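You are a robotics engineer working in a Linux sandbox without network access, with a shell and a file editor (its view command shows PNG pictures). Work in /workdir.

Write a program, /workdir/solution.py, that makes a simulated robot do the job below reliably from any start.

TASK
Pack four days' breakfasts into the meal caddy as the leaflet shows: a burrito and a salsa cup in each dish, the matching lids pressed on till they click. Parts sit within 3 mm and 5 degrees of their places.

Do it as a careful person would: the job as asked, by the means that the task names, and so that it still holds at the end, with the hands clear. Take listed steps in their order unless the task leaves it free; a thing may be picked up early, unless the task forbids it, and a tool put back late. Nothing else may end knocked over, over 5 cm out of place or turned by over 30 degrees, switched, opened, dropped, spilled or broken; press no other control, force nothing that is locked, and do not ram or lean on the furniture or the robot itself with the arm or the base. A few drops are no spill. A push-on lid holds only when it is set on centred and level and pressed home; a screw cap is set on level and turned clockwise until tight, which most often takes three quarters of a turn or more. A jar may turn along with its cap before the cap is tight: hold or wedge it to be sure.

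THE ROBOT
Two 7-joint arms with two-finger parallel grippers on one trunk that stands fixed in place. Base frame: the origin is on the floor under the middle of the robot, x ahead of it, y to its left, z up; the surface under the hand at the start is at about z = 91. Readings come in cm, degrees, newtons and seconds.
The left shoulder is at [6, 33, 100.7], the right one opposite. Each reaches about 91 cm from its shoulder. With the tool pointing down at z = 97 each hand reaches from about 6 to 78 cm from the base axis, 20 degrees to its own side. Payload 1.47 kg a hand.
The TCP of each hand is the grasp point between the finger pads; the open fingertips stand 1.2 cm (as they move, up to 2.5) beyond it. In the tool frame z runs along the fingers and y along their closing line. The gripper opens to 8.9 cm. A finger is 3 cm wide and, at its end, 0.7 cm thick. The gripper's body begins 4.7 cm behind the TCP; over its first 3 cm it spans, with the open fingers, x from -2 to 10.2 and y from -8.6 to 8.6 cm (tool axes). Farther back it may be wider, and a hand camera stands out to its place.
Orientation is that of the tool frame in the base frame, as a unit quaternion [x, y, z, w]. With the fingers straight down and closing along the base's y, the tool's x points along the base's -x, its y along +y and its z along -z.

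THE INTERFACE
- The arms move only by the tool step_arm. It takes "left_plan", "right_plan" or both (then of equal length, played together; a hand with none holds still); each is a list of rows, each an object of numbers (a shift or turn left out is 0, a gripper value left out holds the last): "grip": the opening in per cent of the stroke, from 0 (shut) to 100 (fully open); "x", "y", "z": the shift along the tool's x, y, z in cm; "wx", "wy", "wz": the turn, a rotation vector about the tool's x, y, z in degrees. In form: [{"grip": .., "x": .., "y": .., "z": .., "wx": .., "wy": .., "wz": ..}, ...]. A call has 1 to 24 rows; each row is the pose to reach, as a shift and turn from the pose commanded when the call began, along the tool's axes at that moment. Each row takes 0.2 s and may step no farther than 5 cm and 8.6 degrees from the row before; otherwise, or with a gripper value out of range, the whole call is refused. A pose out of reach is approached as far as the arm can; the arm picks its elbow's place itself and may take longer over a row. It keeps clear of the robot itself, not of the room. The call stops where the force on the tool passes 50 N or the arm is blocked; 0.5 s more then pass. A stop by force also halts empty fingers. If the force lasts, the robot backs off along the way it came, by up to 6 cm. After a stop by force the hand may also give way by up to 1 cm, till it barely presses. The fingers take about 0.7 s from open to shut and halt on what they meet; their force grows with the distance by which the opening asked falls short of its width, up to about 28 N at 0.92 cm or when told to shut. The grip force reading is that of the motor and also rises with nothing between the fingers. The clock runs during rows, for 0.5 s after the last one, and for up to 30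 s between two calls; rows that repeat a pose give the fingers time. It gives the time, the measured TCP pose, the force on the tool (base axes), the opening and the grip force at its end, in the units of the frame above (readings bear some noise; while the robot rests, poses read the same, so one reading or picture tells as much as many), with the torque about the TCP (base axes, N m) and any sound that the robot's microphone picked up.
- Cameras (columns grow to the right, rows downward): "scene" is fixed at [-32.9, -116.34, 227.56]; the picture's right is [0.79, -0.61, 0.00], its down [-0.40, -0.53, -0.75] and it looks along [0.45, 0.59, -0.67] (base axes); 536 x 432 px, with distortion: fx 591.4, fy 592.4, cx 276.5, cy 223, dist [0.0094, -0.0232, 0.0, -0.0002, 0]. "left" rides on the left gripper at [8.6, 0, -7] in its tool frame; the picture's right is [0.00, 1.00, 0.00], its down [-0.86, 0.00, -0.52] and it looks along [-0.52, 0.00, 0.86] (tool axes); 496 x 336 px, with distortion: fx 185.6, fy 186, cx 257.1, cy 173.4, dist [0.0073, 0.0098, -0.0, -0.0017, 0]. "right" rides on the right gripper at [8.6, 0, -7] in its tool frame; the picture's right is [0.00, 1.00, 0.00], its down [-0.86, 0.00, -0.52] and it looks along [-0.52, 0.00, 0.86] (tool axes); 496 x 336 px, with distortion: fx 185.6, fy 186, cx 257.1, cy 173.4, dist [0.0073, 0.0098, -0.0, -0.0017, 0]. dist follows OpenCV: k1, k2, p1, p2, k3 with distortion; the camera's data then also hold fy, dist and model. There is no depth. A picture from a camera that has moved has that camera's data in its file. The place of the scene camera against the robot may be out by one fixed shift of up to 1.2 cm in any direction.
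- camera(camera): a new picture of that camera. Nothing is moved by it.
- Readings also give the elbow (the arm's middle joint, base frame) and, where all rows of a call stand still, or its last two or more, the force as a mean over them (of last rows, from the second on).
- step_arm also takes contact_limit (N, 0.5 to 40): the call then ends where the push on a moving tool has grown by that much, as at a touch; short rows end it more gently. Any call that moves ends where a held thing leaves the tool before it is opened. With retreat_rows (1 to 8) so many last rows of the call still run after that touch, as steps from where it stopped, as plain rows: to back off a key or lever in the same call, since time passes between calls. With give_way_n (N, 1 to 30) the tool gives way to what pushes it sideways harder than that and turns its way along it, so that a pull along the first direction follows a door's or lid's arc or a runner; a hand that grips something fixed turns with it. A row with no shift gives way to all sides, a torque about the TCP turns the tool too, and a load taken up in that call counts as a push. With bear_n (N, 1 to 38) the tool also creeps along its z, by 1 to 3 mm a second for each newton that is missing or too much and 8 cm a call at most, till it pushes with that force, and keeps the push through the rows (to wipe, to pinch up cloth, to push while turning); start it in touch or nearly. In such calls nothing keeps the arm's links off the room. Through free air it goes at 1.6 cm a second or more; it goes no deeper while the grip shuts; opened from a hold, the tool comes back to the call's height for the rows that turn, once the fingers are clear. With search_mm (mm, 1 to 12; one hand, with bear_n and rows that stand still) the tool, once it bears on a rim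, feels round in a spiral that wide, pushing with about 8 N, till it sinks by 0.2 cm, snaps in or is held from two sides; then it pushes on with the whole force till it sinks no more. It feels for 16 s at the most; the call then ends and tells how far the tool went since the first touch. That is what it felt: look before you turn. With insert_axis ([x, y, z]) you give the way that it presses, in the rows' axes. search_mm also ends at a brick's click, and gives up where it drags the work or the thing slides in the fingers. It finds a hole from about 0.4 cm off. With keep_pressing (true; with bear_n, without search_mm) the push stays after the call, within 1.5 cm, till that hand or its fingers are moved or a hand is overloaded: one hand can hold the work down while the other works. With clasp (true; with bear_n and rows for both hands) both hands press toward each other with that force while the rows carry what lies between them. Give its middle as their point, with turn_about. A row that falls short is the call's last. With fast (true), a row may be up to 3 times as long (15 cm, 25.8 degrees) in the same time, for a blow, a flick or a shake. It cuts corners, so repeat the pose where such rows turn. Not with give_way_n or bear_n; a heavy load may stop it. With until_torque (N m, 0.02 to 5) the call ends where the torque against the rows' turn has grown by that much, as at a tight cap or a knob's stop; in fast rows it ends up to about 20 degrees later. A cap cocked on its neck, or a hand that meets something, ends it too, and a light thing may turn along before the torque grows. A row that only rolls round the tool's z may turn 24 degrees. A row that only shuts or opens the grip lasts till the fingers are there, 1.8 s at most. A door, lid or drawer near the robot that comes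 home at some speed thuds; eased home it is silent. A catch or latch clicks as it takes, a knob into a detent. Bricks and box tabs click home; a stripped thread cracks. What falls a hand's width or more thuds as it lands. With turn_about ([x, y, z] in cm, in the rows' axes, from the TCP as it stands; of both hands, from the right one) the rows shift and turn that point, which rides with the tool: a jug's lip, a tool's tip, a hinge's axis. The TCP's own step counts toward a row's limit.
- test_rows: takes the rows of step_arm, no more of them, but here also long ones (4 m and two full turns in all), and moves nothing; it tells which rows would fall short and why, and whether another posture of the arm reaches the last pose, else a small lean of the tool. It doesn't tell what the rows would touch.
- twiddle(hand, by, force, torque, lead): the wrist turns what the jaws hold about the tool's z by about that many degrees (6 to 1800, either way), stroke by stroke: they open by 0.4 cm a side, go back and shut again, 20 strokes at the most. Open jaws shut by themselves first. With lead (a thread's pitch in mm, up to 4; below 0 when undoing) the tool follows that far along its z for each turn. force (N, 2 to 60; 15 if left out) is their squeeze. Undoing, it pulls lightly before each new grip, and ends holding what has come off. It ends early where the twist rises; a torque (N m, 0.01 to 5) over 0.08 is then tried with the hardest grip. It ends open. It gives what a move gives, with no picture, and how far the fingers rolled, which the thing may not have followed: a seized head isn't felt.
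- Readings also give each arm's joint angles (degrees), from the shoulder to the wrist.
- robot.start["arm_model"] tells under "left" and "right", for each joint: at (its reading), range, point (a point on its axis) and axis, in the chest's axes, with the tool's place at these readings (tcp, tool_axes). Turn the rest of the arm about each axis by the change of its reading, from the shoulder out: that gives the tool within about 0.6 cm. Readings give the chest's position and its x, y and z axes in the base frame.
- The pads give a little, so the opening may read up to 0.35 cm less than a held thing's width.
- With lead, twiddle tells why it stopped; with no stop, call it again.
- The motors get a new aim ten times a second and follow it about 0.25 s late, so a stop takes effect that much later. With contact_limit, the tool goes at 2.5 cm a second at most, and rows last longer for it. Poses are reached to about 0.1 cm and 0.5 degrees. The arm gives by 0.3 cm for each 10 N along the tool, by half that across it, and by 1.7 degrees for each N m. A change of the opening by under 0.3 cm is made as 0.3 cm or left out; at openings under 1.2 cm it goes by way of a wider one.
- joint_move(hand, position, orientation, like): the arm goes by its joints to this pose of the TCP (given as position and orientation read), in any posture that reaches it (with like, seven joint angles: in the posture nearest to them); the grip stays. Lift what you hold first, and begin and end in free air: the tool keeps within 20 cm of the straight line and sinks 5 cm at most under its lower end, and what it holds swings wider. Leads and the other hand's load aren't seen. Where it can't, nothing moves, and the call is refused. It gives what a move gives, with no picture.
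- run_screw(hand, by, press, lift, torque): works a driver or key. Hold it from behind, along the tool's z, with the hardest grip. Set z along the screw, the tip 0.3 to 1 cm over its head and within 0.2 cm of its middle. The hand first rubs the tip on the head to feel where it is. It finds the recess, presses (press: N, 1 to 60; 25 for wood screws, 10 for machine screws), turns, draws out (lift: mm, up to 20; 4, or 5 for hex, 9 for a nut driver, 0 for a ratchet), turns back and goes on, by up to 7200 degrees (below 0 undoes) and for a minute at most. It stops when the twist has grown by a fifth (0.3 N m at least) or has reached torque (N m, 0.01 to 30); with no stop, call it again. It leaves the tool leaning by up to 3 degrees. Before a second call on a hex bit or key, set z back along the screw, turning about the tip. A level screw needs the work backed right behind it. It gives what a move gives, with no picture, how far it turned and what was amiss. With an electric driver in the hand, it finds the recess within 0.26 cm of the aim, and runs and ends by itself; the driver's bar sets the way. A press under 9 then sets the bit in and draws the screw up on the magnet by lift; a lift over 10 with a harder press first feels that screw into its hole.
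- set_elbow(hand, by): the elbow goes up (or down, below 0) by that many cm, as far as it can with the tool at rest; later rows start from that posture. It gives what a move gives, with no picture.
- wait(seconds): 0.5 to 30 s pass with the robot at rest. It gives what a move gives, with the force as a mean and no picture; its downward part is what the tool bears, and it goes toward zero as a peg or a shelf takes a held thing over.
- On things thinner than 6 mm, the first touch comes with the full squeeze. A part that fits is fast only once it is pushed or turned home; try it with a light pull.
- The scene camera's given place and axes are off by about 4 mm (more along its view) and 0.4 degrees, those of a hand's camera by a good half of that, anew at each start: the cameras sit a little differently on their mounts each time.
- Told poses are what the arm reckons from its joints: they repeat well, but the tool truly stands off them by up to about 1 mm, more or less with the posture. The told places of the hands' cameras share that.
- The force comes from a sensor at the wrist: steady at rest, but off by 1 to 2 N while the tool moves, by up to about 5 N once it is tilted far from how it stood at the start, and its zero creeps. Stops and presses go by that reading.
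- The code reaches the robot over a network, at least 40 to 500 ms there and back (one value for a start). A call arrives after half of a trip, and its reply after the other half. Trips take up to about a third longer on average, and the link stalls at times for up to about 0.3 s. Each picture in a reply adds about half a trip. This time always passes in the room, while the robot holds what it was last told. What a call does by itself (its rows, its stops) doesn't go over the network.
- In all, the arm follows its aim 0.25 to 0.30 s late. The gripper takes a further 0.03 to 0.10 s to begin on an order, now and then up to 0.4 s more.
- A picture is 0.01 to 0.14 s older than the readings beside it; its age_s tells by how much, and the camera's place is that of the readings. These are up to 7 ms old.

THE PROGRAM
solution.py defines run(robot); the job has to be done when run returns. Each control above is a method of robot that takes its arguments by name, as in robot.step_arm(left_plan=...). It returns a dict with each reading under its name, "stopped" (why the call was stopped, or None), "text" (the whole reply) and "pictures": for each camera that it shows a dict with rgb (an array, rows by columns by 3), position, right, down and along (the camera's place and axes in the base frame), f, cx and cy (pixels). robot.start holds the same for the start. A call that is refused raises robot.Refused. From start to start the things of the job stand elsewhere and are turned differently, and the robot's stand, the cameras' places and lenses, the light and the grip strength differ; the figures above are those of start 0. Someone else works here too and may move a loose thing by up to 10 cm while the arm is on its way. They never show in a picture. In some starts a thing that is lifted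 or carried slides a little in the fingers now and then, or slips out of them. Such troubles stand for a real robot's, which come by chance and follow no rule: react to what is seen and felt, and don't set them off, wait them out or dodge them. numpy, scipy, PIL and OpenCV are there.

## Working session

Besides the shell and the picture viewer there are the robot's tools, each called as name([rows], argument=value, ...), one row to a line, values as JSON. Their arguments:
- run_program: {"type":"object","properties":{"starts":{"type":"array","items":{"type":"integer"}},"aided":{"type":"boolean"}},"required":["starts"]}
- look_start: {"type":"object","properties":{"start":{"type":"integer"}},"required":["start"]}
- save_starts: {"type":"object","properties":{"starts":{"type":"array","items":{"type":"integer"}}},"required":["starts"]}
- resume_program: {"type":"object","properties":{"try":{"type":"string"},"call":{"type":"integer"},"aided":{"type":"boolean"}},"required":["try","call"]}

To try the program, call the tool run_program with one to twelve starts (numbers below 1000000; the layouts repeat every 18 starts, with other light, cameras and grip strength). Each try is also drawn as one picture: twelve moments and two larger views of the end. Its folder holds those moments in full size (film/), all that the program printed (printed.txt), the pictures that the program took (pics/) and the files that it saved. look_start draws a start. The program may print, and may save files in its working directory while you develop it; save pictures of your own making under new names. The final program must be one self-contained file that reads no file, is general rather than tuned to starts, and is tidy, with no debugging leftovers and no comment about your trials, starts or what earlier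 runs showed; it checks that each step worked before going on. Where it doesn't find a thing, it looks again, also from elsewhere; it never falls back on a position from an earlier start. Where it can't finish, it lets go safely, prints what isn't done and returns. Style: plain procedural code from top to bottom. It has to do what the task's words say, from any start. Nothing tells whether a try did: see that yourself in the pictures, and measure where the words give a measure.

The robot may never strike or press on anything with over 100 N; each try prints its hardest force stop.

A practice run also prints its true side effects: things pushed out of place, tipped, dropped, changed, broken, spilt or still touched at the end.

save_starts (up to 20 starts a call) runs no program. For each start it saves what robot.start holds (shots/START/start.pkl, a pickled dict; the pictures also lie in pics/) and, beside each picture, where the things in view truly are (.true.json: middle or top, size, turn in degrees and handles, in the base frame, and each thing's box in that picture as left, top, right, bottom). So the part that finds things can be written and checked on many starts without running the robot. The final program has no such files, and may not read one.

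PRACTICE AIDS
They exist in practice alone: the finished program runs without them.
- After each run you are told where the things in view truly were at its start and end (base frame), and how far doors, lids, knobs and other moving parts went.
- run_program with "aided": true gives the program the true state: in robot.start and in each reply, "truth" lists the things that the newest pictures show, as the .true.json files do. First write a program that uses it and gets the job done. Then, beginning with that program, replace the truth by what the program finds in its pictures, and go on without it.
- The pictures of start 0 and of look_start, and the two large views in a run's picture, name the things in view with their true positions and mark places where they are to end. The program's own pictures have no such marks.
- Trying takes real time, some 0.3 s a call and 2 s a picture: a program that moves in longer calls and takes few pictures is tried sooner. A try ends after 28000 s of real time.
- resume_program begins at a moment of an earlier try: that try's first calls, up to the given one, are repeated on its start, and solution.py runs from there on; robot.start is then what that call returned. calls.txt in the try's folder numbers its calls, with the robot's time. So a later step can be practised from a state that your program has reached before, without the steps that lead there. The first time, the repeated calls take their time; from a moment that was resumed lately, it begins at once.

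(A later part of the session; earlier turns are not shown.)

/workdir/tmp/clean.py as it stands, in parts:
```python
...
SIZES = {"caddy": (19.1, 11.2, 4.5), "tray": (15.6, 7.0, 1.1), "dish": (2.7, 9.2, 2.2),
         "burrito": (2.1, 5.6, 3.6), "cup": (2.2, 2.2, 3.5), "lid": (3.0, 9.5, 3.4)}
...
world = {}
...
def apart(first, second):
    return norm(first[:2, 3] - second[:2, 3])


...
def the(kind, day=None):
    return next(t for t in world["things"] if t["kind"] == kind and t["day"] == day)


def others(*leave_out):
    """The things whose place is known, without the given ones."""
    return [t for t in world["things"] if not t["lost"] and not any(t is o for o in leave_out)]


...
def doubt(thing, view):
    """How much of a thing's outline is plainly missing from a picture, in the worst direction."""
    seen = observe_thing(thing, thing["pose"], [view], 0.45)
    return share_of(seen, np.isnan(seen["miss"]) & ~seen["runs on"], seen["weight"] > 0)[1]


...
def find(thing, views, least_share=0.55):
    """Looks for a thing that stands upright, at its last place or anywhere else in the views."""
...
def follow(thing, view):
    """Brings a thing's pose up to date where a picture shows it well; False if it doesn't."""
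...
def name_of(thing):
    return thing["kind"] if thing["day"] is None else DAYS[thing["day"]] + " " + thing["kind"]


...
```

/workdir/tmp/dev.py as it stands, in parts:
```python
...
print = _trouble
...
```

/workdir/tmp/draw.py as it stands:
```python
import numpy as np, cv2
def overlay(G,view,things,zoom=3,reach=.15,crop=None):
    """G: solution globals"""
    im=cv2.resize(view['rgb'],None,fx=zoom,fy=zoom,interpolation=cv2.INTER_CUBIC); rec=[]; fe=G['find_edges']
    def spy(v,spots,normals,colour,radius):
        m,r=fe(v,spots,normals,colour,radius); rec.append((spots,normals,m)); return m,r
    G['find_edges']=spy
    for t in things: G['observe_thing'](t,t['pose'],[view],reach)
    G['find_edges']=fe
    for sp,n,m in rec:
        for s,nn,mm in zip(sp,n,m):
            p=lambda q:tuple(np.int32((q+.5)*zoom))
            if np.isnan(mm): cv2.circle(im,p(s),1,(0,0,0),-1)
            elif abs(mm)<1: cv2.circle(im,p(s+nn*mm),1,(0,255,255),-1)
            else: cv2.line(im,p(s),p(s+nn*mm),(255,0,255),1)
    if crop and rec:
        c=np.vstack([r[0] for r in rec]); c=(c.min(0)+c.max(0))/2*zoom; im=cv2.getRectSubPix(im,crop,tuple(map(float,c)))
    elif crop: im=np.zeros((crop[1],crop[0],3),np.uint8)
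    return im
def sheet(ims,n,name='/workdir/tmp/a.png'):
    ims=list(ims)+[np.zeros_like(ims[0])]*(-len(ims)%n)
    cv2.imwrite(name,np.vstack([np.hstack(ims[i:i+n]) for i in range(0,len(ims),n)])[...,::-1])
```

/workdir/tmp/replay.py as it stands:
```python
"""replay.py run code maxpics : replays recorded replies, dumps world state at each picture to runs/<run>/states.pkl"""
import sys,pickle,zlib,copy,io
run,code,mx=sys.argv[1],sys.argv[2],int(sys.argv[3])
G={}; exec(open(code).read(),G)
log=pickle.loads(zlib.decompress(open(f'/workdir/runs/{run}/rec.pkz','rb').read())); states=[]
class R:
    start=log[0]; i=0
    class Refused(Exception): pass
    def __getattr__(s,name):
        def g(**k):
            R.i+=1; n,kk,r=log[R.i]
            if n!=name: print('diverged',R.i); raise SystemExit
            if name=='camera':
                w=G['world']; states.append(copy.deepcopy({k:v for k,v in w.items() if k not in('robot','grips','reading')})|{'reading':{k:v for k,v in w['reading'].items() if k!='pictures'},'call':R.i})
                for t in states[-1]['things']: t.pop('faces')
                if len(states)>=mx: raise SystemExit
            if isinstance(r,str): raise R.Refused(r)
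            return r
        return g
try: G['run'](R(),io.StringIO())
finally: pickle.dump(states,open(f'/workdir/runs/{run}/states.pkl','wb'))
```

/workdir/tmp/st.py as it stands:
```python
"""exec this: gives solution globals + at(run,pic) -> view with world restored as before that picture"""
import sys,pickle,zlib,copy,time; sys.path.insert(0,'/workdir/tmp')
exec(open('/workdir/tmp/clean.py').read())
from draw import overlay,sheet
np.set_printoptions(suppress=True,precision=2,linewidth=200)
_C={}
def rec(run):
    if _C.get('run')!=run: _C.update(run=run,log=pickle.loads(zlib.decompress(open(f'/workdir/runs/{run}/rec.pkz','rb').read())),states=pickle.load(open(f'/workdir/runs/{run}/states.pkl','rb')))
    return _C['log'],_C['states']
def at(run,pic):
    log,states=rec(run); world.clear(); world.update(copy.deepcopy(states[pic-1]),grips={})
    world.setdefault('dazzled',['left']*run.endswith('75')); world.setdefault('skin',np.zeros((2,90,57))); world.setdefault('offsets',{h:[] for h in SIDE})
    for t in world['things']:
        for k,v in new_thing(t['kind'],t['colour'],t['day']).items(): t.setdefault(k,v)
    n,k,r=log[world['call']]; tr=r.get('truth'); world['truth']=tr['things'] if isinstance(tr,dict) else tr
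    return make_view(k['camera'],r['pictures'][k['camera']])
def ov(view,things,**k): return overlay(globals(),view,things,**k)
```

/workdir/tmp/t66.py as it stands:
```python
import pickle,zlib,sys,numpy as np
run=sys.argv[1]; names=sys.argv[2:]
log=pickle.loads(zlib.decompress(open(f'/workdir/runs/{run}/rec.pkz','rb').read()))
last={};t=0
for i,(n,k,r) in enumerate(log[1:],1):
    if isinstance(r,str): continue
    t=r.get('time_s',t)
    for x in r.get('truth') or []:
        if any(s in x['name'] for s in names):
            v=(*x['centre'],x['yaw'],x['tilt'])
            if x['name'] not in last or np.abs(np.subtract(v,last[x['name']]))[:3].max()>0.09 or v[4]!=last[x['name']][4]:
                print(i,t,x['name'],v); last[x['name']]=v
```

```bash
cd /workdir && python3 tmp/t66.py 032_start104 "meal caddy" | head -8; awk '$1>=136 && $1<=262' runs/032_start104/out.txt | grep "caddy\|pic\|DOUBT" | cut -c1-130 | head -32; timeout 500 python3 tmp/replay.py 032_start104 runs/032_start104/solution.py 42
```

```text
1 2.9 meal caddy (57.6, 2.9, 93.2, -95.0, 0)
55 93.3 meal caddy (57.0, 1.6, 93.2, -94.0, 0)
56 94.3 meal caddy (56.9, 1.3, 93.2, -94.0, 0)
79 135.3 meal caddy (57.2, 0.3, 93.2, -96.0, 0)
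80 136.3 meal caddy (57.1, 0.1, 93.2, -96.0, 0)
821 1161.0 meal caddy (57.1, 0.2, 93.2, -96.0, 0)
 138.0   pic 22 call 82
 139.3   pic 23 call 84
 153.7   pic 24 call 90
 155.6   pic 25 call 92
 160.9   pic 26 call 95
 166.4   pic 27 call 98
 177.7   pic 28 call 106
 178.8   pic 29 call 108
 192.9   pic 30 call 114
 194.1   pic 31 call 116
 194.1   DOUBT caddy 0.61
 194.1   DOUBT MON dish 0.74
 198.9   pic 32 call 119
 206.6   pic 33 call 124
 213.9   pic 34 call 129
 221.4   pic 35 call 134
 228.6   pic 36 call 139
 235.2   pic 37 call 144
 242.0   pic 38 call 149
 248.6   pic 39 call 154
 258.5   pic 40 call 161
 258.5   DOUBT caddy 0.56
 260.3   pic 41 call 163
 261.7   pic 42 call 165
MON dish: it slipped out of the fingers
TUE dish: it slipped out of the fingers
```

```bash
cd /workdir; cat > tmp/t76.py <<'EOF'
exec(open('/workdir/tmp/st.py').read())
for run in sys.argv[1:]:
    n=len(rec(run)[1]); k=0
    for pic in range(7,n+1):
        v=at(run,pic); caddy=the('caddy')
        if caddy['lost']: continue
        held=[t for t in world['things'] if world['held'] and name_of(t)==name_of(world['held'])]
        near=[t for t in others(*held) if apart(t["pose"], v["tool"]) < max(SIZES[t["kind"]]) + 14 and (t is caddy or t['packed'])]
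        if not near or any([follow(t,v) for t in near]): continue
        d=max(doubt(t,v) for t in near); k+=1; old=caddy['pose']; dist=apart(old,v['tool'])
        if d<.25 and dist>20: continue
        t0=time.time(); ok=find(caddy,[v]); tr=[x for x in world['truth'] or [] if x['name']=='meal caddy']
        print(run[4:],pic,'dist %.0f doubt %.2f'%(dist,d),ok,'old err',tr and (old[:2,3]-tr[0]['centre'][:2]).round(1),'new',tr and (caddy['pose'][:2,3]-tr[0]['centre'][:2]).round(1),'%.1fs'%(time.time()-t0))
    print(run,n,'pics',k,'not steady')
EOF
python3 tmp/t76.py 032_start104 029_start100 029_start101 029_start97 029_start99
```

```text
start104 16 dist 20 doubt 0.60 False old err [0.7 1.5] new [0.7 1.5] 0.6s
start104 17 dist 21 doubt 0.73 True old err [0.7 1.5] new [ 0.1 -0.1] 0.5s
start104 22 dist 19 doubt 0.00 False old err [-0.1  1.2] new [-0.1  1.2] 0.6s
start104 23 dist 20 doubt 0.33 True old err [-0.1  1.2] new [ 0.1 -0.1] 0.5s
start104 29 dist 19 doubt 0.33 True old err [-0.1  1.2] new [ 0.  -0.1] 0.5s
start104 30 dist 24 doubt 0.67 True old err [-0.1  1.2] new [ 0.1 -0.1] 0.3s
start104 31 dist 26 doubt 0.61 True old err [-0.1  1.2] new [ 0.  -0.1] 0.5s
start104 32 dist 24 doubt 0.27 True old err [-0.1  1.2] new [0. 0.] 0.3s
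start104 33 dist 4 doubt 0.41 False old err [-0.1  1.2] new [-0.1  1.2] 0.8s
start104 34 dist 4 doubt 0.41 False old err [-0.1  1.2] new [-0.1  1.2] 0.8s
start104 35 dist 4 doubt 0.40 False old err [-0.1  1.2] new [-0.1  1.2] 0.8s
start104 36 dist 4 doubt 0.40 False old err [-0.1  1.2] new [-0.1  1.2] 0.8s
start104 37 dist 4 doubt 0.40 False old err [-0.1  1.2] new [-0.1  1.2] 0.8s
start104 38 dist 4 doubt 0.40 False old err [-0.1  1.2] new [-0.1  1.2] 0.8s
start104 39 dist 4 doubt 0.40 False old err [-0.1  1.2] new [-0.1  1.2] 0.9s
032_start104 42 pics 18 not steady
029_start100 53 pics 2 not steady
029_start101 74 pics 4 not steady
029_start97 56 pics 1 not steady
029_start99 65 pics 2 not steady
```

```bash
cd /workdir; wc -l src/*; grep -n "^def " src/d_job.py src/c_motion.py src/b_vision.py src/a_model.py
```

```text
  255 src/a_model.py
  581 src/b_vision.py
  431 src/c_motion.py
  387 src/d_job.py
 1654 total
src/d_job.py:8:def name_of(thing):
src/d_job.py:12:def survey():
src/d_job.py:39:def hand_for(x, y):
src/d_job.py:46:def search(thing):
src/d_job.py:74:def is_in_place(thing, leniency=1.0):
src/d_job.py:85:def dish_sits_right(day):
src/d_job.py:95:def viewpoint(thing, plan, tool):
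src/d_job.py:106:def check_dish(lid, plan):
src/d_job.py:118:def pick_up(thing, plan):
src/d_job.py:157:def line_up(thing, plan):
src/d_job.py:180:def lower(thing, plan, tool):
src/d_job.py:195:def put_down(thing, plan):
src/d_job.py:224:def ease_over(thing, hand):
src/d_job.py:237:def tip_upright(thing, plan):
src/d_job.py:249:def slide_free(thing):
src/d_job.py:275:def press(lid):
src/d_job.py:289:def set_aside(hand, thing):
src/d_job.py:302:def recover():
src/d_job.py:315:def work_on(thing):
src/d_job.py:341:def waiting(kind):
src/d_job.py:348:def difficulty(thing):
src/d_job.py:359:def pack():
src/d_job.py:373:def run(robot):
src/c_motion.py:3:def tool_at(place, heading, tilt):
src/c_motion.py:8:def tool_now(hand):
src/c_motion.py:14:def shoulder(hand):
src/c_motion.py:18:def bearing(hand, tools):
src/c_motion.py:23:def wrist_roll(hand, tools):
src/c_motion.py:28:def spare_reach(hand, tools):
src/c_motion.py:36:def within_reach(hand, pose, spare):
src/c_motion.py:43:def path_through(hand, stops, step, turn=7.5):
src/c_motion.py:57:def rows_for(hand, poses, gap=None):
src/c_motion.py:63:def attempt(label, action, *arguments):
src/c_motion.py:73:def note(reply):
src/c_motion.py:89:def move(hand, stops, gap=None, step=4.5, **options):
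src/c_motion.py:99:def draw_up(hand, height):
src/c_motion.py:106:def set_gap(hand, *gaps):
src/c_motion.py:112:def in_reach(hand, stops):
src/c_motion.py:117:def distance_to(thing, points):
src/c_motion.py:127:def clearance(points, *leave_out):
src/c_motion.py:141:def foot_points(kind):
src/c_motion.py:146:def route(hand, start, end, gap, load=None, in_hand=None):
src/c_motion.py:170:def travel(hand, end, gap=None):
src/c_motion.py:175:def straighten(hand, pose):
src/c_motion.py:185:def park(hand):
src/c_motion.py:194:def make_way_for(hand):
src/c_motion.py:198:def snapshot(hand):
src/c_motion.py:202:def look_down_on(hand, x, y, height):
src/c_motion.py:223:def is_on_back(roll):
src/c_motion.py:227:def hold_for(kind, roll):
src/c_motion.py:231:def grips_for(kind, roll):
src/c_motion.py:258:def opening_for(thing, tool, width):
src/c_motion.py:266:def grip_costs(thing, roll, pose, in_caddy=False, with_room=True):
src/c_motion.py:291:def plans_to(thing, start, goal, in_caddy, with_room=True):
src/c_motion.py:309:def on_counter(feet, inset=-2):
src/c_motion.py:314:def free_spots(thing, roll=0):
src/c_motion.py:329:def leanings(kind, roll):
src/c_motion.py:344:def plans_by_way_of_counter(thing):
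src/c_motion.py:361:def goal_of(thing, plan):
src/c_motion.py:365:def choose_plan(thing):
src/c_motion.py:388:def fingertips_on(thing, height, gap, headings):
src/c_motion.py:402:def way_out(thing):
src/b_vision.py:3:def camera_pose(picture):
src/b_vision.py:8:def tool_read(hand):
src/b_vision.py:13:def locate(view):
src/b_vision.py:21:def make_view(hand, picture):
src/b_vision.py:31:def eye_of(view):
src/b_vision.py:35:def pixels(view, points):
src/b_vision.py:46:def in_frame(view, spots, border=3):
src/b_vision.py:50:def sample(image, spots):
src/b_vision.py:54:def hidden(eye, points, screens):
src/b_vision.py:67:def screens_for(thing, view):
src/b_vision.py:72:def backdrop(thing, view):
src/b_vision.py:78:def flat_patch(view, pose, xs, ys, z, screens=None):
src/b_vision.py:87:def tint(rgb, colour):
src/b_vision.py:106:def outline_samples(view, to_camera, points):
src/b_vision.py:123:def find_edges(view, spots, normals, colour, radius):
src/b_vision.py:147:def observe(parts, pose, view, screens, reach):
src/b_vision.py:178:def observe_thing(thing, pose, views, reach):
src/b_vision.py:199:def robust_step(slopes, seen, reach, drift, slack):
src/b_vision.py:213:def share_of(seen, marked, counted=True):
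src/b_vision.py:220:def doubt(thing, view):
src/b_vision.py:226:def fit(thing, pose, views, slack, reach):
src/b_vision.py:239:def level_slack(shift, turn):
src/b_vision.py:243:def free_slack(thing):
src/b_vision.py:247:def match_readings(views):
src/b_vision.py:259:def calibrate(views, reaches):
src/b_vision.py:292:def colour_map(views, colour, z):
src/b_vision.py:307:def proposals(thing, views, rise, number, edge_on=False):
src/b_vision.py:335:def divider_sense(dish, view):
src/b_vision.py:349:def print_sense(lid, view):
src/b_vision.py:366:def skin(burrito, view):
src/b_vision.py:379:def find_roll(burrito, views, least_match=0.42, otherwise=180):
src/b_vision.py:395:def orient(thing, views):
src/b_vision.py:408:def nearest_views(views, pose, number=3):
src/b_vision.py:412:def is_taken(thing, pose):
src/b_vision.py:420:def find(thing, views, least_share=0.55):
src/b_vision.py:433:def fallen_guesses(thing, views):
src/b_vision.py:452:def likelihood(thing, pose, views):
src/b_vision.py:463:def find_fallen(thing, views):
src/b_vision.py:482:def settle(thing, pose, views):
src/b_vision.py:503:def follow(thing, view):
src/b_vision.py:513:def take_in(view, *leave_out):
src/b_vision.py:530:def fit_in_fingers(thing, view):
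src/b_vision.py:553:def follow_held(thing, view):
src/b_vision.py:565:def find_leaflet(views):
src/a_model.py:38:def frame(place=(0, 0, 0), turn=(0, 0, 0)):
src/a_model.py:45:def shifted(pose, x=0.0, y=0.0, z=0.0):
src/a_model.py:49:def raised(tools, height):
src/a_model.py:57:def carried(pose, points):
src/a_model.py:61:def offset(first, second):
src/a_model.py:67:def apart(first, second):
src/a_model.py:71:def yaw_of(pose):
src/a_model.py:75:def is_level(pose):
src/a_model.py:79:def wrapped(angle):
src/a_model.py:83:def ramp(value, zero, one):
src/a_model.py:87:def grid(*axes):
src/a_model.py:93:def outline(width, length, radius, z, x=0.0, y=0.0):
src/a_model.py:101:def guides():
src/a_model.py:107:def faces(kind, colour):
src/a_model.py:130:def boxes(kind, to_sight=False):
src/a_model.py:150:def fingertip(gap):
src/a_model.py:155:def finger_faces(gap):
src/a_model.py:162:def hand_boxes(gap):
src/a_model.py:169:def hand_points(gap):
src/a_model.py:181:def probes(kind, colour, edge_on):
src/a_model.py:206:def new_thing(kind, colour, day=None):
src/a_model.py:211:def the(kind, day=None):
src/a_model.py:215:def others(*leave_out):
src/a_model.py:220:def place_of(thing):
src/a_model.py:227:def lies_on_top(thing):
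src/a_model.py:231:def about_middle(kind, turn):
src/a_model.py:236:def roll_of(kind, pose):
src/a_model.py:244:def levelled(thing, pose):
```

```bash
cd /workdir; cat src/d_job.py
```

```text
# ---------------------------------------------------------------- the job

# How far across and along its dish a part may show off its place.
LEEWAY = {"dish": (0.35, 0.35), "burrito": (0.25, 0.25), "cup": (0.22, 0.22), "lid": (0.25, 0.3)}
TRIES = 22


def name_of(thing):
    return thing["kind"] if thing["day"] is None else DAYS[thing["day"]] + " " + thing["kind"]


def survey():
    """Looks over the counter with both hands, trues up the cameras and finds all the things."""
    views = [make_view(hand, world["reading"]["pictures"][hand]) for hand in SIDE]
    middle = []
    for hand, side in SIDE.items():
        straighten(hand, tool_at((44, 48 * side, COUNTER + 25), 0, 31))
        views.append(snapshot(hand))
    for hand, side in SIDE.items():
        for x, y in ((60, 42), (57, 15)):
            move(hand, [tool_at((x, y * side, COUNTER + 25), 0, 31)], STROKE)
            views.append(snapshot(hand))
        middle.append(views[-1])
    match_readings(views)
    calibrate(views, (0.8, 0.5, 0.3, 0.15))
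    for thing in sorted(world["things"], key=lambda t: t["kind"] not in ("caddy", "tray", "lid")):
        find(thing, [view for view in views if view["hand"] not in world["dazzled"]])
    calibrate(views, (0.6, 0.4, 0.25, 0.15, 0.1))
    for thing in world["things"]:
        if thing["lost"]:
            find(thing, views)
    world["leaflet"] = find_leaflet(middle)
    if world["leaflet"] is None or not others():
        raise RuntimeError("the counter doesn't show the things of the job")
    feet = np.vstack([carried(t["pose"], foot_points(t["kind"])) for t in others()])
    world["counter"] = feet[:, :2].min(0), feet[:, :2].max(0)


def hand_for(x, y):
    """The hand that gets a good look at a spot with the least trouble."""
    if abs(y) > 22 + 8 * len(world["dazzled"]):
        return "left" if y > 0 else "right"
    return min(SIDE, key=lambda hand: (hand in world["dazzled"], apart(tool_now(hand), frame((x, y, 0)))))


def search(thing):
    """Looks for a lost thing from above: first round its last place, then over the whole counter.

    Glare changes with the viewpoint, so each round looks from elsewhere, and closer at what shows faintly.
    A dropped part that shows far from its last place stays lost till it has been seen from close by."""
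    views, last, is_part, spread = [], thing["pose"], thing["day"] is not None, thing["mishaps"] % 3
    stations = [(x - 4 * spread, side * (45 + 7 * spread), 24)
                for x, side in ((46, 0), (46, 1), (64, 1), (62, 0), (64, -1), (46, -1))]
    if last is not None:
        x, y = last[:2, 3]
        stations = [(x + 2 * spread, y, 14), (x - 5, y + 7 - 6 * spread, 16), (x + 5, y - 7, 20)] + stations
    while stations:
        x, y, height = stations.pop(0)
        views = views[-2:] + [look_down_on(hand_for(x, y), x, y, height)]
        stands = not thing["dropped"] and find(thing, views[-1:], 0.74 if is_part and thing["tries"] < 8 else 0.55)
        if stands or (thing["handled"] or thing["mishaps"]) and len(views) > 1 and find_fallen(thing, views):
            take_in(views[-1], thing)
            thing["lost"] = thing["dropped"] and apart(last, thing["pose"]) > 12
            return
        if thing["dropped"] and len(views) == 2:
            take_in(views[0], the("caddy"), *(t for t in others() if t["packed"]))
        if is_part and not thing["dropped"] and height > 20 and find(thing, views[-1:], 0.35):
            stations.insert(0, (*thing["pose"][:2, 3], 14))
            thing.update(pose=last, lost=True)
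    thing["tries"] += 3
    raise RuntimeError("the " + name_of(thing) + " can't be found")


def is_in_place(thing, leniency=1.0):
    if thing["lost"]:
        return False
    goal = place_of(thing)
    across, along, up = offset(goal, thing["pose"])[:3]
    turn = abs(wrapped(yaw_of(thing["pose"]) - yaw_of(goal)))
    turn = {"cup": 0, "burrito": min(turn, 180 - turn)}.get(thing["kind"], turn)
    return (norm(np.divide((across, along), LEEWAY[thing["kind"]])) < leniency
            and abs(up) < 0.3 and turn < 3.5 * leniency and thing["pose"][2, 2] > 0.998)


def dish_sits_right(day):
    """Whether a day's dish still shows in its slot; if not, it and what it holds have to be found anew."""
    dish = the("dish", day)
    if not is_in_place(dish, 1.5):
        dish.update(packed=False, lost=True, dropped=True)
        for part in (t for t in (the("burrito", day), the("cup", day)) if t["packed"]):
            part.update(packed=False, lost=True)
    return not dish["lost"]


def viewpoint(thing, plan, tool):
    """Where to hover by the tool's goal; over a dish, so that the camera sees all of its rim."""
    pose = raised(tool, HOVER)
    if plan["spot"] is None and thing["kind"] in ("burrito", "cup"):
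        dish = the("dish", thing["day"])["pose"]
        eye = offset(dish, pose @ world["mount"][plan["hand"]])[:2]
        wanted = np.clip(eye - offset(dish, pose)[:2], (-1.5, -8), (1.5, 8))
        pose = shifted(pose, *dish[:2, :2] @ (wanted - eye))
    return within_reach(plan["hand"], pose, 0.5)


def check_dish(lid, plan):
    """Measures a dish while no lid hides it; False if it no longer holds its breakfast."""
    hand = plan["hand"]
    travel(hand, viewpoint(lid, plan, place_of(lid) @ plan["grip"]), STROKE)
    take_in(snapshot(hand))
    if the("caddy")["lost"] or not dish_sits_right(lid["day"]):
        return False
    for part in (the("burrito", lid["day"]), the("cup", lid["day"])):
        part["packed"] = part["packed"] and is_in_place(part, 1.6)
    return all(the(kind, lid["day"])["packed"] for kind in ("dish", "burrito", "cup"))


def pick_up(thing, plan):
    """Takes a thing after a close look; False if the look calls for a new plan."""
    hand, planned = plan["hand"], plan["start"]
    width, squeezes, _ = hold_for(thing["kind"], plan["roll"])
    thing["pose"] = planned
    travel(hand, raised(planned @ plan["grip"], HOVER), width + 1.6)
    view = snapshot(hand)
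    if not follow(thing, view) and doubt(thing, view) > (0.3 if is_level(planned) else 0.5 + 0.03 * thing["tries"]):
        thing["lost"] = not (is_level(planned) and find(thing, [view]))
    take_in(view, thing)
    orient(thing, [view])
    change = offset(planned, thing["pose"])
    if thing["lost"] or norm(change[:3]) > 1 or norm(change[3:]) > 6:
        return False
    tool, thing["handled"] = thing["pose"] @ plan["grip"], True
    if not move(hand, [raised(tool, HOVER - 1), tool], opening_for(thing, tool, width), step=0.5, contact_limit=4):
        if tool_now(hand)[2, 3] > tool[2, 3] + 0.7:
            thing["lost"] = True
            raise RuntimeError("the fingers met something on the way down")
        draw_up(hand, 0.15)
    for squeeze in squeezes:
        gap, force = set_gap(hand, width + 0.35, *[width - squeeze] * 3)
        if force > 2.6 and gap > width - squeeze + 0.07:
            break
    if gap > width + 0.45 or force < 1:
        thing["lost"] = True
        raise RuntimeError("the fingers didn't close on it")
    _, along, up, pitch, _, _ = offset(tool_now(hand) @ inv(plan["grip"]), thing["pose"])
    world.update({"held": thing, "hand": hand, "clicked": False, "bias": np.eye(4),
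                  "in hand": inv(plan["grip"]) @ frame((0, along, up), (pitch, 0, 0))})
    if is_level(planned):
        view = snapshot(hand)
        shown = fit_in_fingers(thing, view)
        if shown is not None and apart(shown, thing["pose"]) < 0.6:
            world["bias"] = inv(shown) @ view["tool"] @ world["in hand"]
    move(hand, [within_reach(hand, shifted(tool, z=HOVER), 0.3)], step=2.5)
    return True


def line_up(thing, plan):
    """Looks at the held thing and its goal from close by; gives the tool's goal."""
    hand, caddy = plan["hand"], the("caddy")
    for _ in range(5):
        if caddy["lost"] and plan["spot"] is None:
            find(caddy, [look_down_on(hand, *caddy["pose"][:2, 3], 22)])
            continue
        aim = goal_of(thing, plan) @ inv(world["in hand"])
        travel(hand, viewpoint(thing, plan, aim))
        view = snapshot(hand)
        follow_held(thing, view)
        take_in(view, thing)
        if caddy["lost"] and plan["spot"] is None:
            continue
        if thing["kind"] in IN_DISH and plan["spot"] is None and not dish_sits_right(thing["day"]):
            raise RuntimeError("its dish is out of place")
        tool = goal_of(thing, plan) @ inv(world["in hand"])
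        change = offset(aim, tool)
        if norm(change[:3]) < 1 and norm(change[3:]) < 4:
            return tool
    raise RuntimeError("it can't be lined up with its place")


def lower(thing, plan, tool):
    """Lowers the held thing gently, the fingers staying over a dish's rim; gives how far it fell short."""
    hand, last = plan["hand"], -0.3
    if plan["spot"] is None and thing["kind"] in IN_DISH:
        tips = carried(tool, hand_points(plan["width"]))[:, 2].min()
        last = max(last, the("dish", thing["day"])["pose"][2, 3] + SIZES["dish"][2] + 0.15 - tips)
    rest = max(last, 0)
    if apart(tool_now(hand), raised(tool, HOVER)) > 1:
        travel(hand, raised(tool, HOVER))
    if move(hand, [raised(tool, HOVER - 1), raised(tool, rest + 1.3)], step=0.5, contact_limit=4):
        move(hand, [raised(tool, rest + 1), raised(tool, last)], step=0.12,
             contact_limit=4 if thing["kind"] == "dish" else 2.3)
    return tool_now(hand)[2, 3] - tool[2, 3] - rest


def put_down(thing, plan):
    """Sets the held thing in its place, anew if it catches on an edge, and looks how it lies."""
    hand, width = plan["hand"], plan["width"]
    nudges = ((0, 0), (0, 0), (0, -0.13), (0, 0.13), (0.12, 0), (-0.12, 0), (0, 0))
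    for count, nudge in enumerate(nudges, 1):
        tool = shifted(line_up(thing, plan), *goal_of(thing, plan)[:2, :2] @ nudge)
        short = lower(thing, plan, tool)
        seated = short < (0.2 if thing["kind"] in ("dish", "lid") else 0.6)
        if seated or plan["spot"] is not None or count == len(nudges) and short < 1:
            break
        move(hand, [raised(tool, HOVER)])
    else:
        thing["tries"] += 3
        raise RuntimeError("something is in its way")
    world["held"], thing["dropped"] = None, False
    set_gap(hand, width + 0.3)
    set_gap(hand, min(opening_for(thing, raised(tool_now(hand), 0.5), width), width + 1.2))
    draw_up(hand, tool[2, 3] + HOVER - tool_now(hand)[2, 3])
    travel(hand, viewpoint(thing, plan, tool), STROKE)
    view = snapshot(hand)
    thing["pose"] = levelled(thing, thing["pose"])
    take_in(view, thing)
    pose, share = fit(thing, thing["pose"], [view], level_slack(0.5, 3), 0.5)
    thing.update({"pose": pose} if share > 0.5 and hand not in world["dazzled"] else {"lost": True})
    if thing["kind"] == "burrito" and thing["mishaps"] and not thing["lost"]:
        find_roll(thing, [view], 0.52, 0)
        thing["dropped"] = not is_level(thing["pose"])


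def ease_over(thing, hand):
    """Lays down a long part that stands on its far end; it pivots there and between the pads."""
    _, l, h = SIZES[thing["kind"]]
    tool, down = tool_now(hand), -np.sign(thing["pose"][2, 1])
    pinch, axis = tool[:3] @ (0, 0, 1.2, 1), down * thing["pose"][:3, 0]
    length = norm(thing["pose"][:3] @ (0, down * (l - h / 2), h / 2, 1) - pinch)
    first, last = np.degrees(np.arccos(np.clip(np.array([pinch[2] - COUNTER - h / 2, 0.5]) / length, 0, 0.97)))
    arms = [frame(turn=axis * angle)[:3, 2] * length for angle in np.linspace(first, last, 11)]
    stops = [frame(pinch + arm - arms[0], -axis * 5 * k) @ shifted(tool, *-pinch) for k, arm in enumerate(arms)]
    move(hand, [stop for stop in stops[1:] if spare_reach(hand, stop) > 0.5],
         contact_limit=6 if thing["kind"] == "burrito" else 15)


def tip_upright(thing, plan):
    """Sets a rolled part on the counter, leaning toward upright, and lets it tip from the fingers."""
    hand, tool = plan["hand"], goal_of(thing, plan) @ plan["grip"]
    travel(hand, raised(tool, HOVER))
    move(hand, [tool, shifted(tool, z=-4.5)], step=(0.5, 0.2), contact_limit=2.5)
    if is_on_back(plan["roll"]) and thing["kind"] != "cup":
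        ease_over(thing, hand)
    world["held"], thing["lost"], thing["dropped"] = None, True, True
    set_gap(hand, plan["width"] + 0.7)
    draw_up(hand, HOVER + 3)


def slide_free(thing):
    """With the fingertips on top, draws a hemmed-in part into the open; False if there is no call for that.

    A burrito on the dishes would wedge, so it is pushed from behind. After two slides a grip is tried anyway."""
    way = way_out(thing)
    thing["slides"] = (thing["slides"] + 1) % 3 if way.any() else 0
    if not thing["slides"]:
        return False
    top = FLOORS["dish"] if thing["kind"] == "dish" else SIZES[thing["kind"]][2]
    hand, tool = fingertips_on(thing, top, 1.5, yaw_of(thing["pose"]) + np.array((90, -90)))
    behind = shifted(tool, *(0, 0, -2.1) - 8.5 * way / norm(way))
    make_way_for(hand)
    if thing["kind"] == "burrito" and lies_on_top(thing) and spare_reach(hand, raised(behind, HOVER)) > 0.5:
        travel(hand, raised(behind, HOVER), 1.5)
        if not move(hand, [behind], step=0.3, contact_limit=2.5):
            draw_up(hand, 0.5)
        move(hand, [shifted(tool_now(hand), *way + way / norm(way))], step=0.4, contact_limit=5)
    else:
        travel(hand, raised(tool, HOVER), 1.5)
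        move(hand, [raised(tool, 1), raised(tool, -1.5)], step=(0.5, 0.12), contact_limit=3)
        move(hand, [shifted(tool_now(hand), *way)], step=0.4, bear_n=4)
    draw_up(hand, HOVER)
    thing.update(pose=shifted(thing["pose"], *way), lost=True, handled=True, dropped=True)
    return True


def press(lid):
    """Presses on the middle of a lid with the shut fingers; True once it has clicked."""
    hand, tool = fingertips_on(lid, SIZES["lid"][2], 0, range(-90, 91, 15))
    make_way_for(hand)
    for force in (25, 33):
        if not world["clicked"]:
            travel(hand, raised(tool, 2), 0)
            move(hand, [raised(tool, 0.4), raised(tool, -3.8)], step=(0.6, 0.22), contact_limit=force)
            draw_up(hand, 3)
    if world["clicked"]:
        lid["pose"] = shifted(place_of(lid), z=-0.08)
    return world["clicked"]


def set_aside(hand, thing):
    """Lowers a held thing onto the nearest free spot that the hand can reach, or else where it is."""
    move(hand, [raised(tool_now(hand), max(COUNTER + HOVER - thing["pose"][2, 3], 0))])
    for spot in free_spots(thing):
        spin = frame(turn=(0, 0, yaw_of(thing["pose"]) if thing["kind"] == "cup" else 0))
        tool = spot @ spin @ inv(world["in hand"])
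        if (abs(wrist_roll(hand, tool)) < 150 and 2 < spare_reach(hand, raised(tool, HOVER)) < 44
                and clearance(carried(tool, hand_points(6.5)), thing).min() > 0.2):
            travel(hand, raised(tool, HOVER))
            break
    move(hand, [shifted(tool_now(hand), z=COUNTER - 0.5 - thing["pose"][2, 3])], step=0.25, contact_limit=2.5)


def recover():
    """After a mishap: sets down what is still held, opens the fingers and lifts the hands clear."""
    thing = world["held"]
    if thing:
        attempt(name_of(thing), set_aside, world["hand"], thing)
        thing["lost"], world["held"] = True, None
    for hand in SIDE:
        if tool_now(hand)[2, 3] < COUNTER + 12:
            attempt(hand + " hand", set_gap, hand, min(world["reading"][hand + "_finger_gap"] + 0.9, STROKE))
            attempt(hand + " hand", draw_up, hand, HOVER + 3)
        attempt(hand + " hand", park, hand)


def work_on(thing):
    """One go at a part: find it, move it toward its place, and press it on if it is a lid."""
    for needed in (the("caddy"), thing):
        if needed["lost"]:
            search(needed)
            return
    if thing["mishaps"] and the("dish", thing["day"])["packed"] and not dish_sits_right(thing["day"]):
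        return
    if not is_in_place(thing) or thing["kind"] == "lid":
        if slide_free(thing):
            return
        plan = choose_plan(thing)
        if thing["kind"] == "lid" and plan["spot"] is None and not check_dish(thing, plan):
            return
        if not pick_up(thing, plan):
            return
        if plan["roll"]:
            tip_upright(thing, plan)
        else:
            put_down(thing, plan)
    thing["packed"] = is_in_place(thing) and (thing["kind"] != "lid" or press(thing))
    if not waiting(thing["kind"]):
        middle = the("caddy")["pose"][:2, 3]
        take_in(look_down_on(hand_for(*middle), *middle, 17))


def waiting(kind):
    """The parts of a step that aren't packed yet but can be."""
    earlier = list(STEPS)[:list(STEPS).index(kind)]
    return [t for t in world["things"] if t["kind"] == kind and not t["packed"] and t["tries"] < TRIES
            and all(the(k, t["day"])["packed"] for k in (earlier if kind == "lid" else earlier[:1]))]


def difficulty(thing):
    """Lost parts come first, then those that lie on others, then the ones begun or easy to grip."""
    if thing["lost"] or the("caddy")["lost"]:
        return -np.inf
    if lies_on_top(thing):
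        return -thing["pose"][2, 3]
    cost = plans_to(thing, thing["pose"], place_of(thing), True)[0]["cost"]
    begun = thing["tries"] > 0 and thing["mishaps"] < 3
    return min(cost, 30) + grip_costs(thing, 0, thing["pose"]).min() - 20 * begun


def pack():
    """Goes through the leaflet's steps, and in each takes the part that is easiest to grip first."""
    while the("caddy")["tries"] < 9 and any(waiting(kind) for kind in STEPS):
        fallen = [t for t in others() if t["dropped"] and not t["packed"] and lies_on_top(t) and t["tries"] < TRIES]
        thing = min(fallen + next(waiting(kind) for kind in STEPS if waiting(kind)), key=difficulty)
        thing["tries"] += 1
        if not attempt(name_of(thing), work_on, thing):
            thing["mishaps"] += 1
            recover()
    for lid in (t for t in world["things"] if t["kind"] == "lid" and t["packed"] and world["popped"]):
        world["clicked"] = False
        attempt(name_of(lid), press, lid)


def run(robot):
    world.clear()
    world.update({"robot": robot, "reading": robot.start, "held": None, "hand": None, "in hand": None,
                  "clicked": False, "popped": False, "grips": {}, "skin": np.zeros((2, 90, 57)),
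                  "mount": {}, "offsets": {hand: [] for hand in SIDE}})
    world["told mount"] = {h: inv(tool_read(h)) @ camera_pose(robot.start["pictures"][h]) for h in SIDE}
    world["dazzled"] = [h for h in SIDE if np.median(robot.start["pictures"][h]["rgb"]) > 235][:1]
    parts = [new_thing(kind, colour, day) for kind in STEPS for day, colour in enumerate(STEPS[kind])]
    world["things"] = [new_thing("caddy", "white"), new_thing("tray", "red")] + parts
    if attempt("survey", survey):
        pack()
        for hand in SIDE:
            attempt(hand + " hand", park, hand)
    missing = [name_of(part) for part in parts if not part["packed"]]
    print("Not done: " + ", ".join(missing) if missing else "All four breakfasts are packed and their lids clicked.")
```

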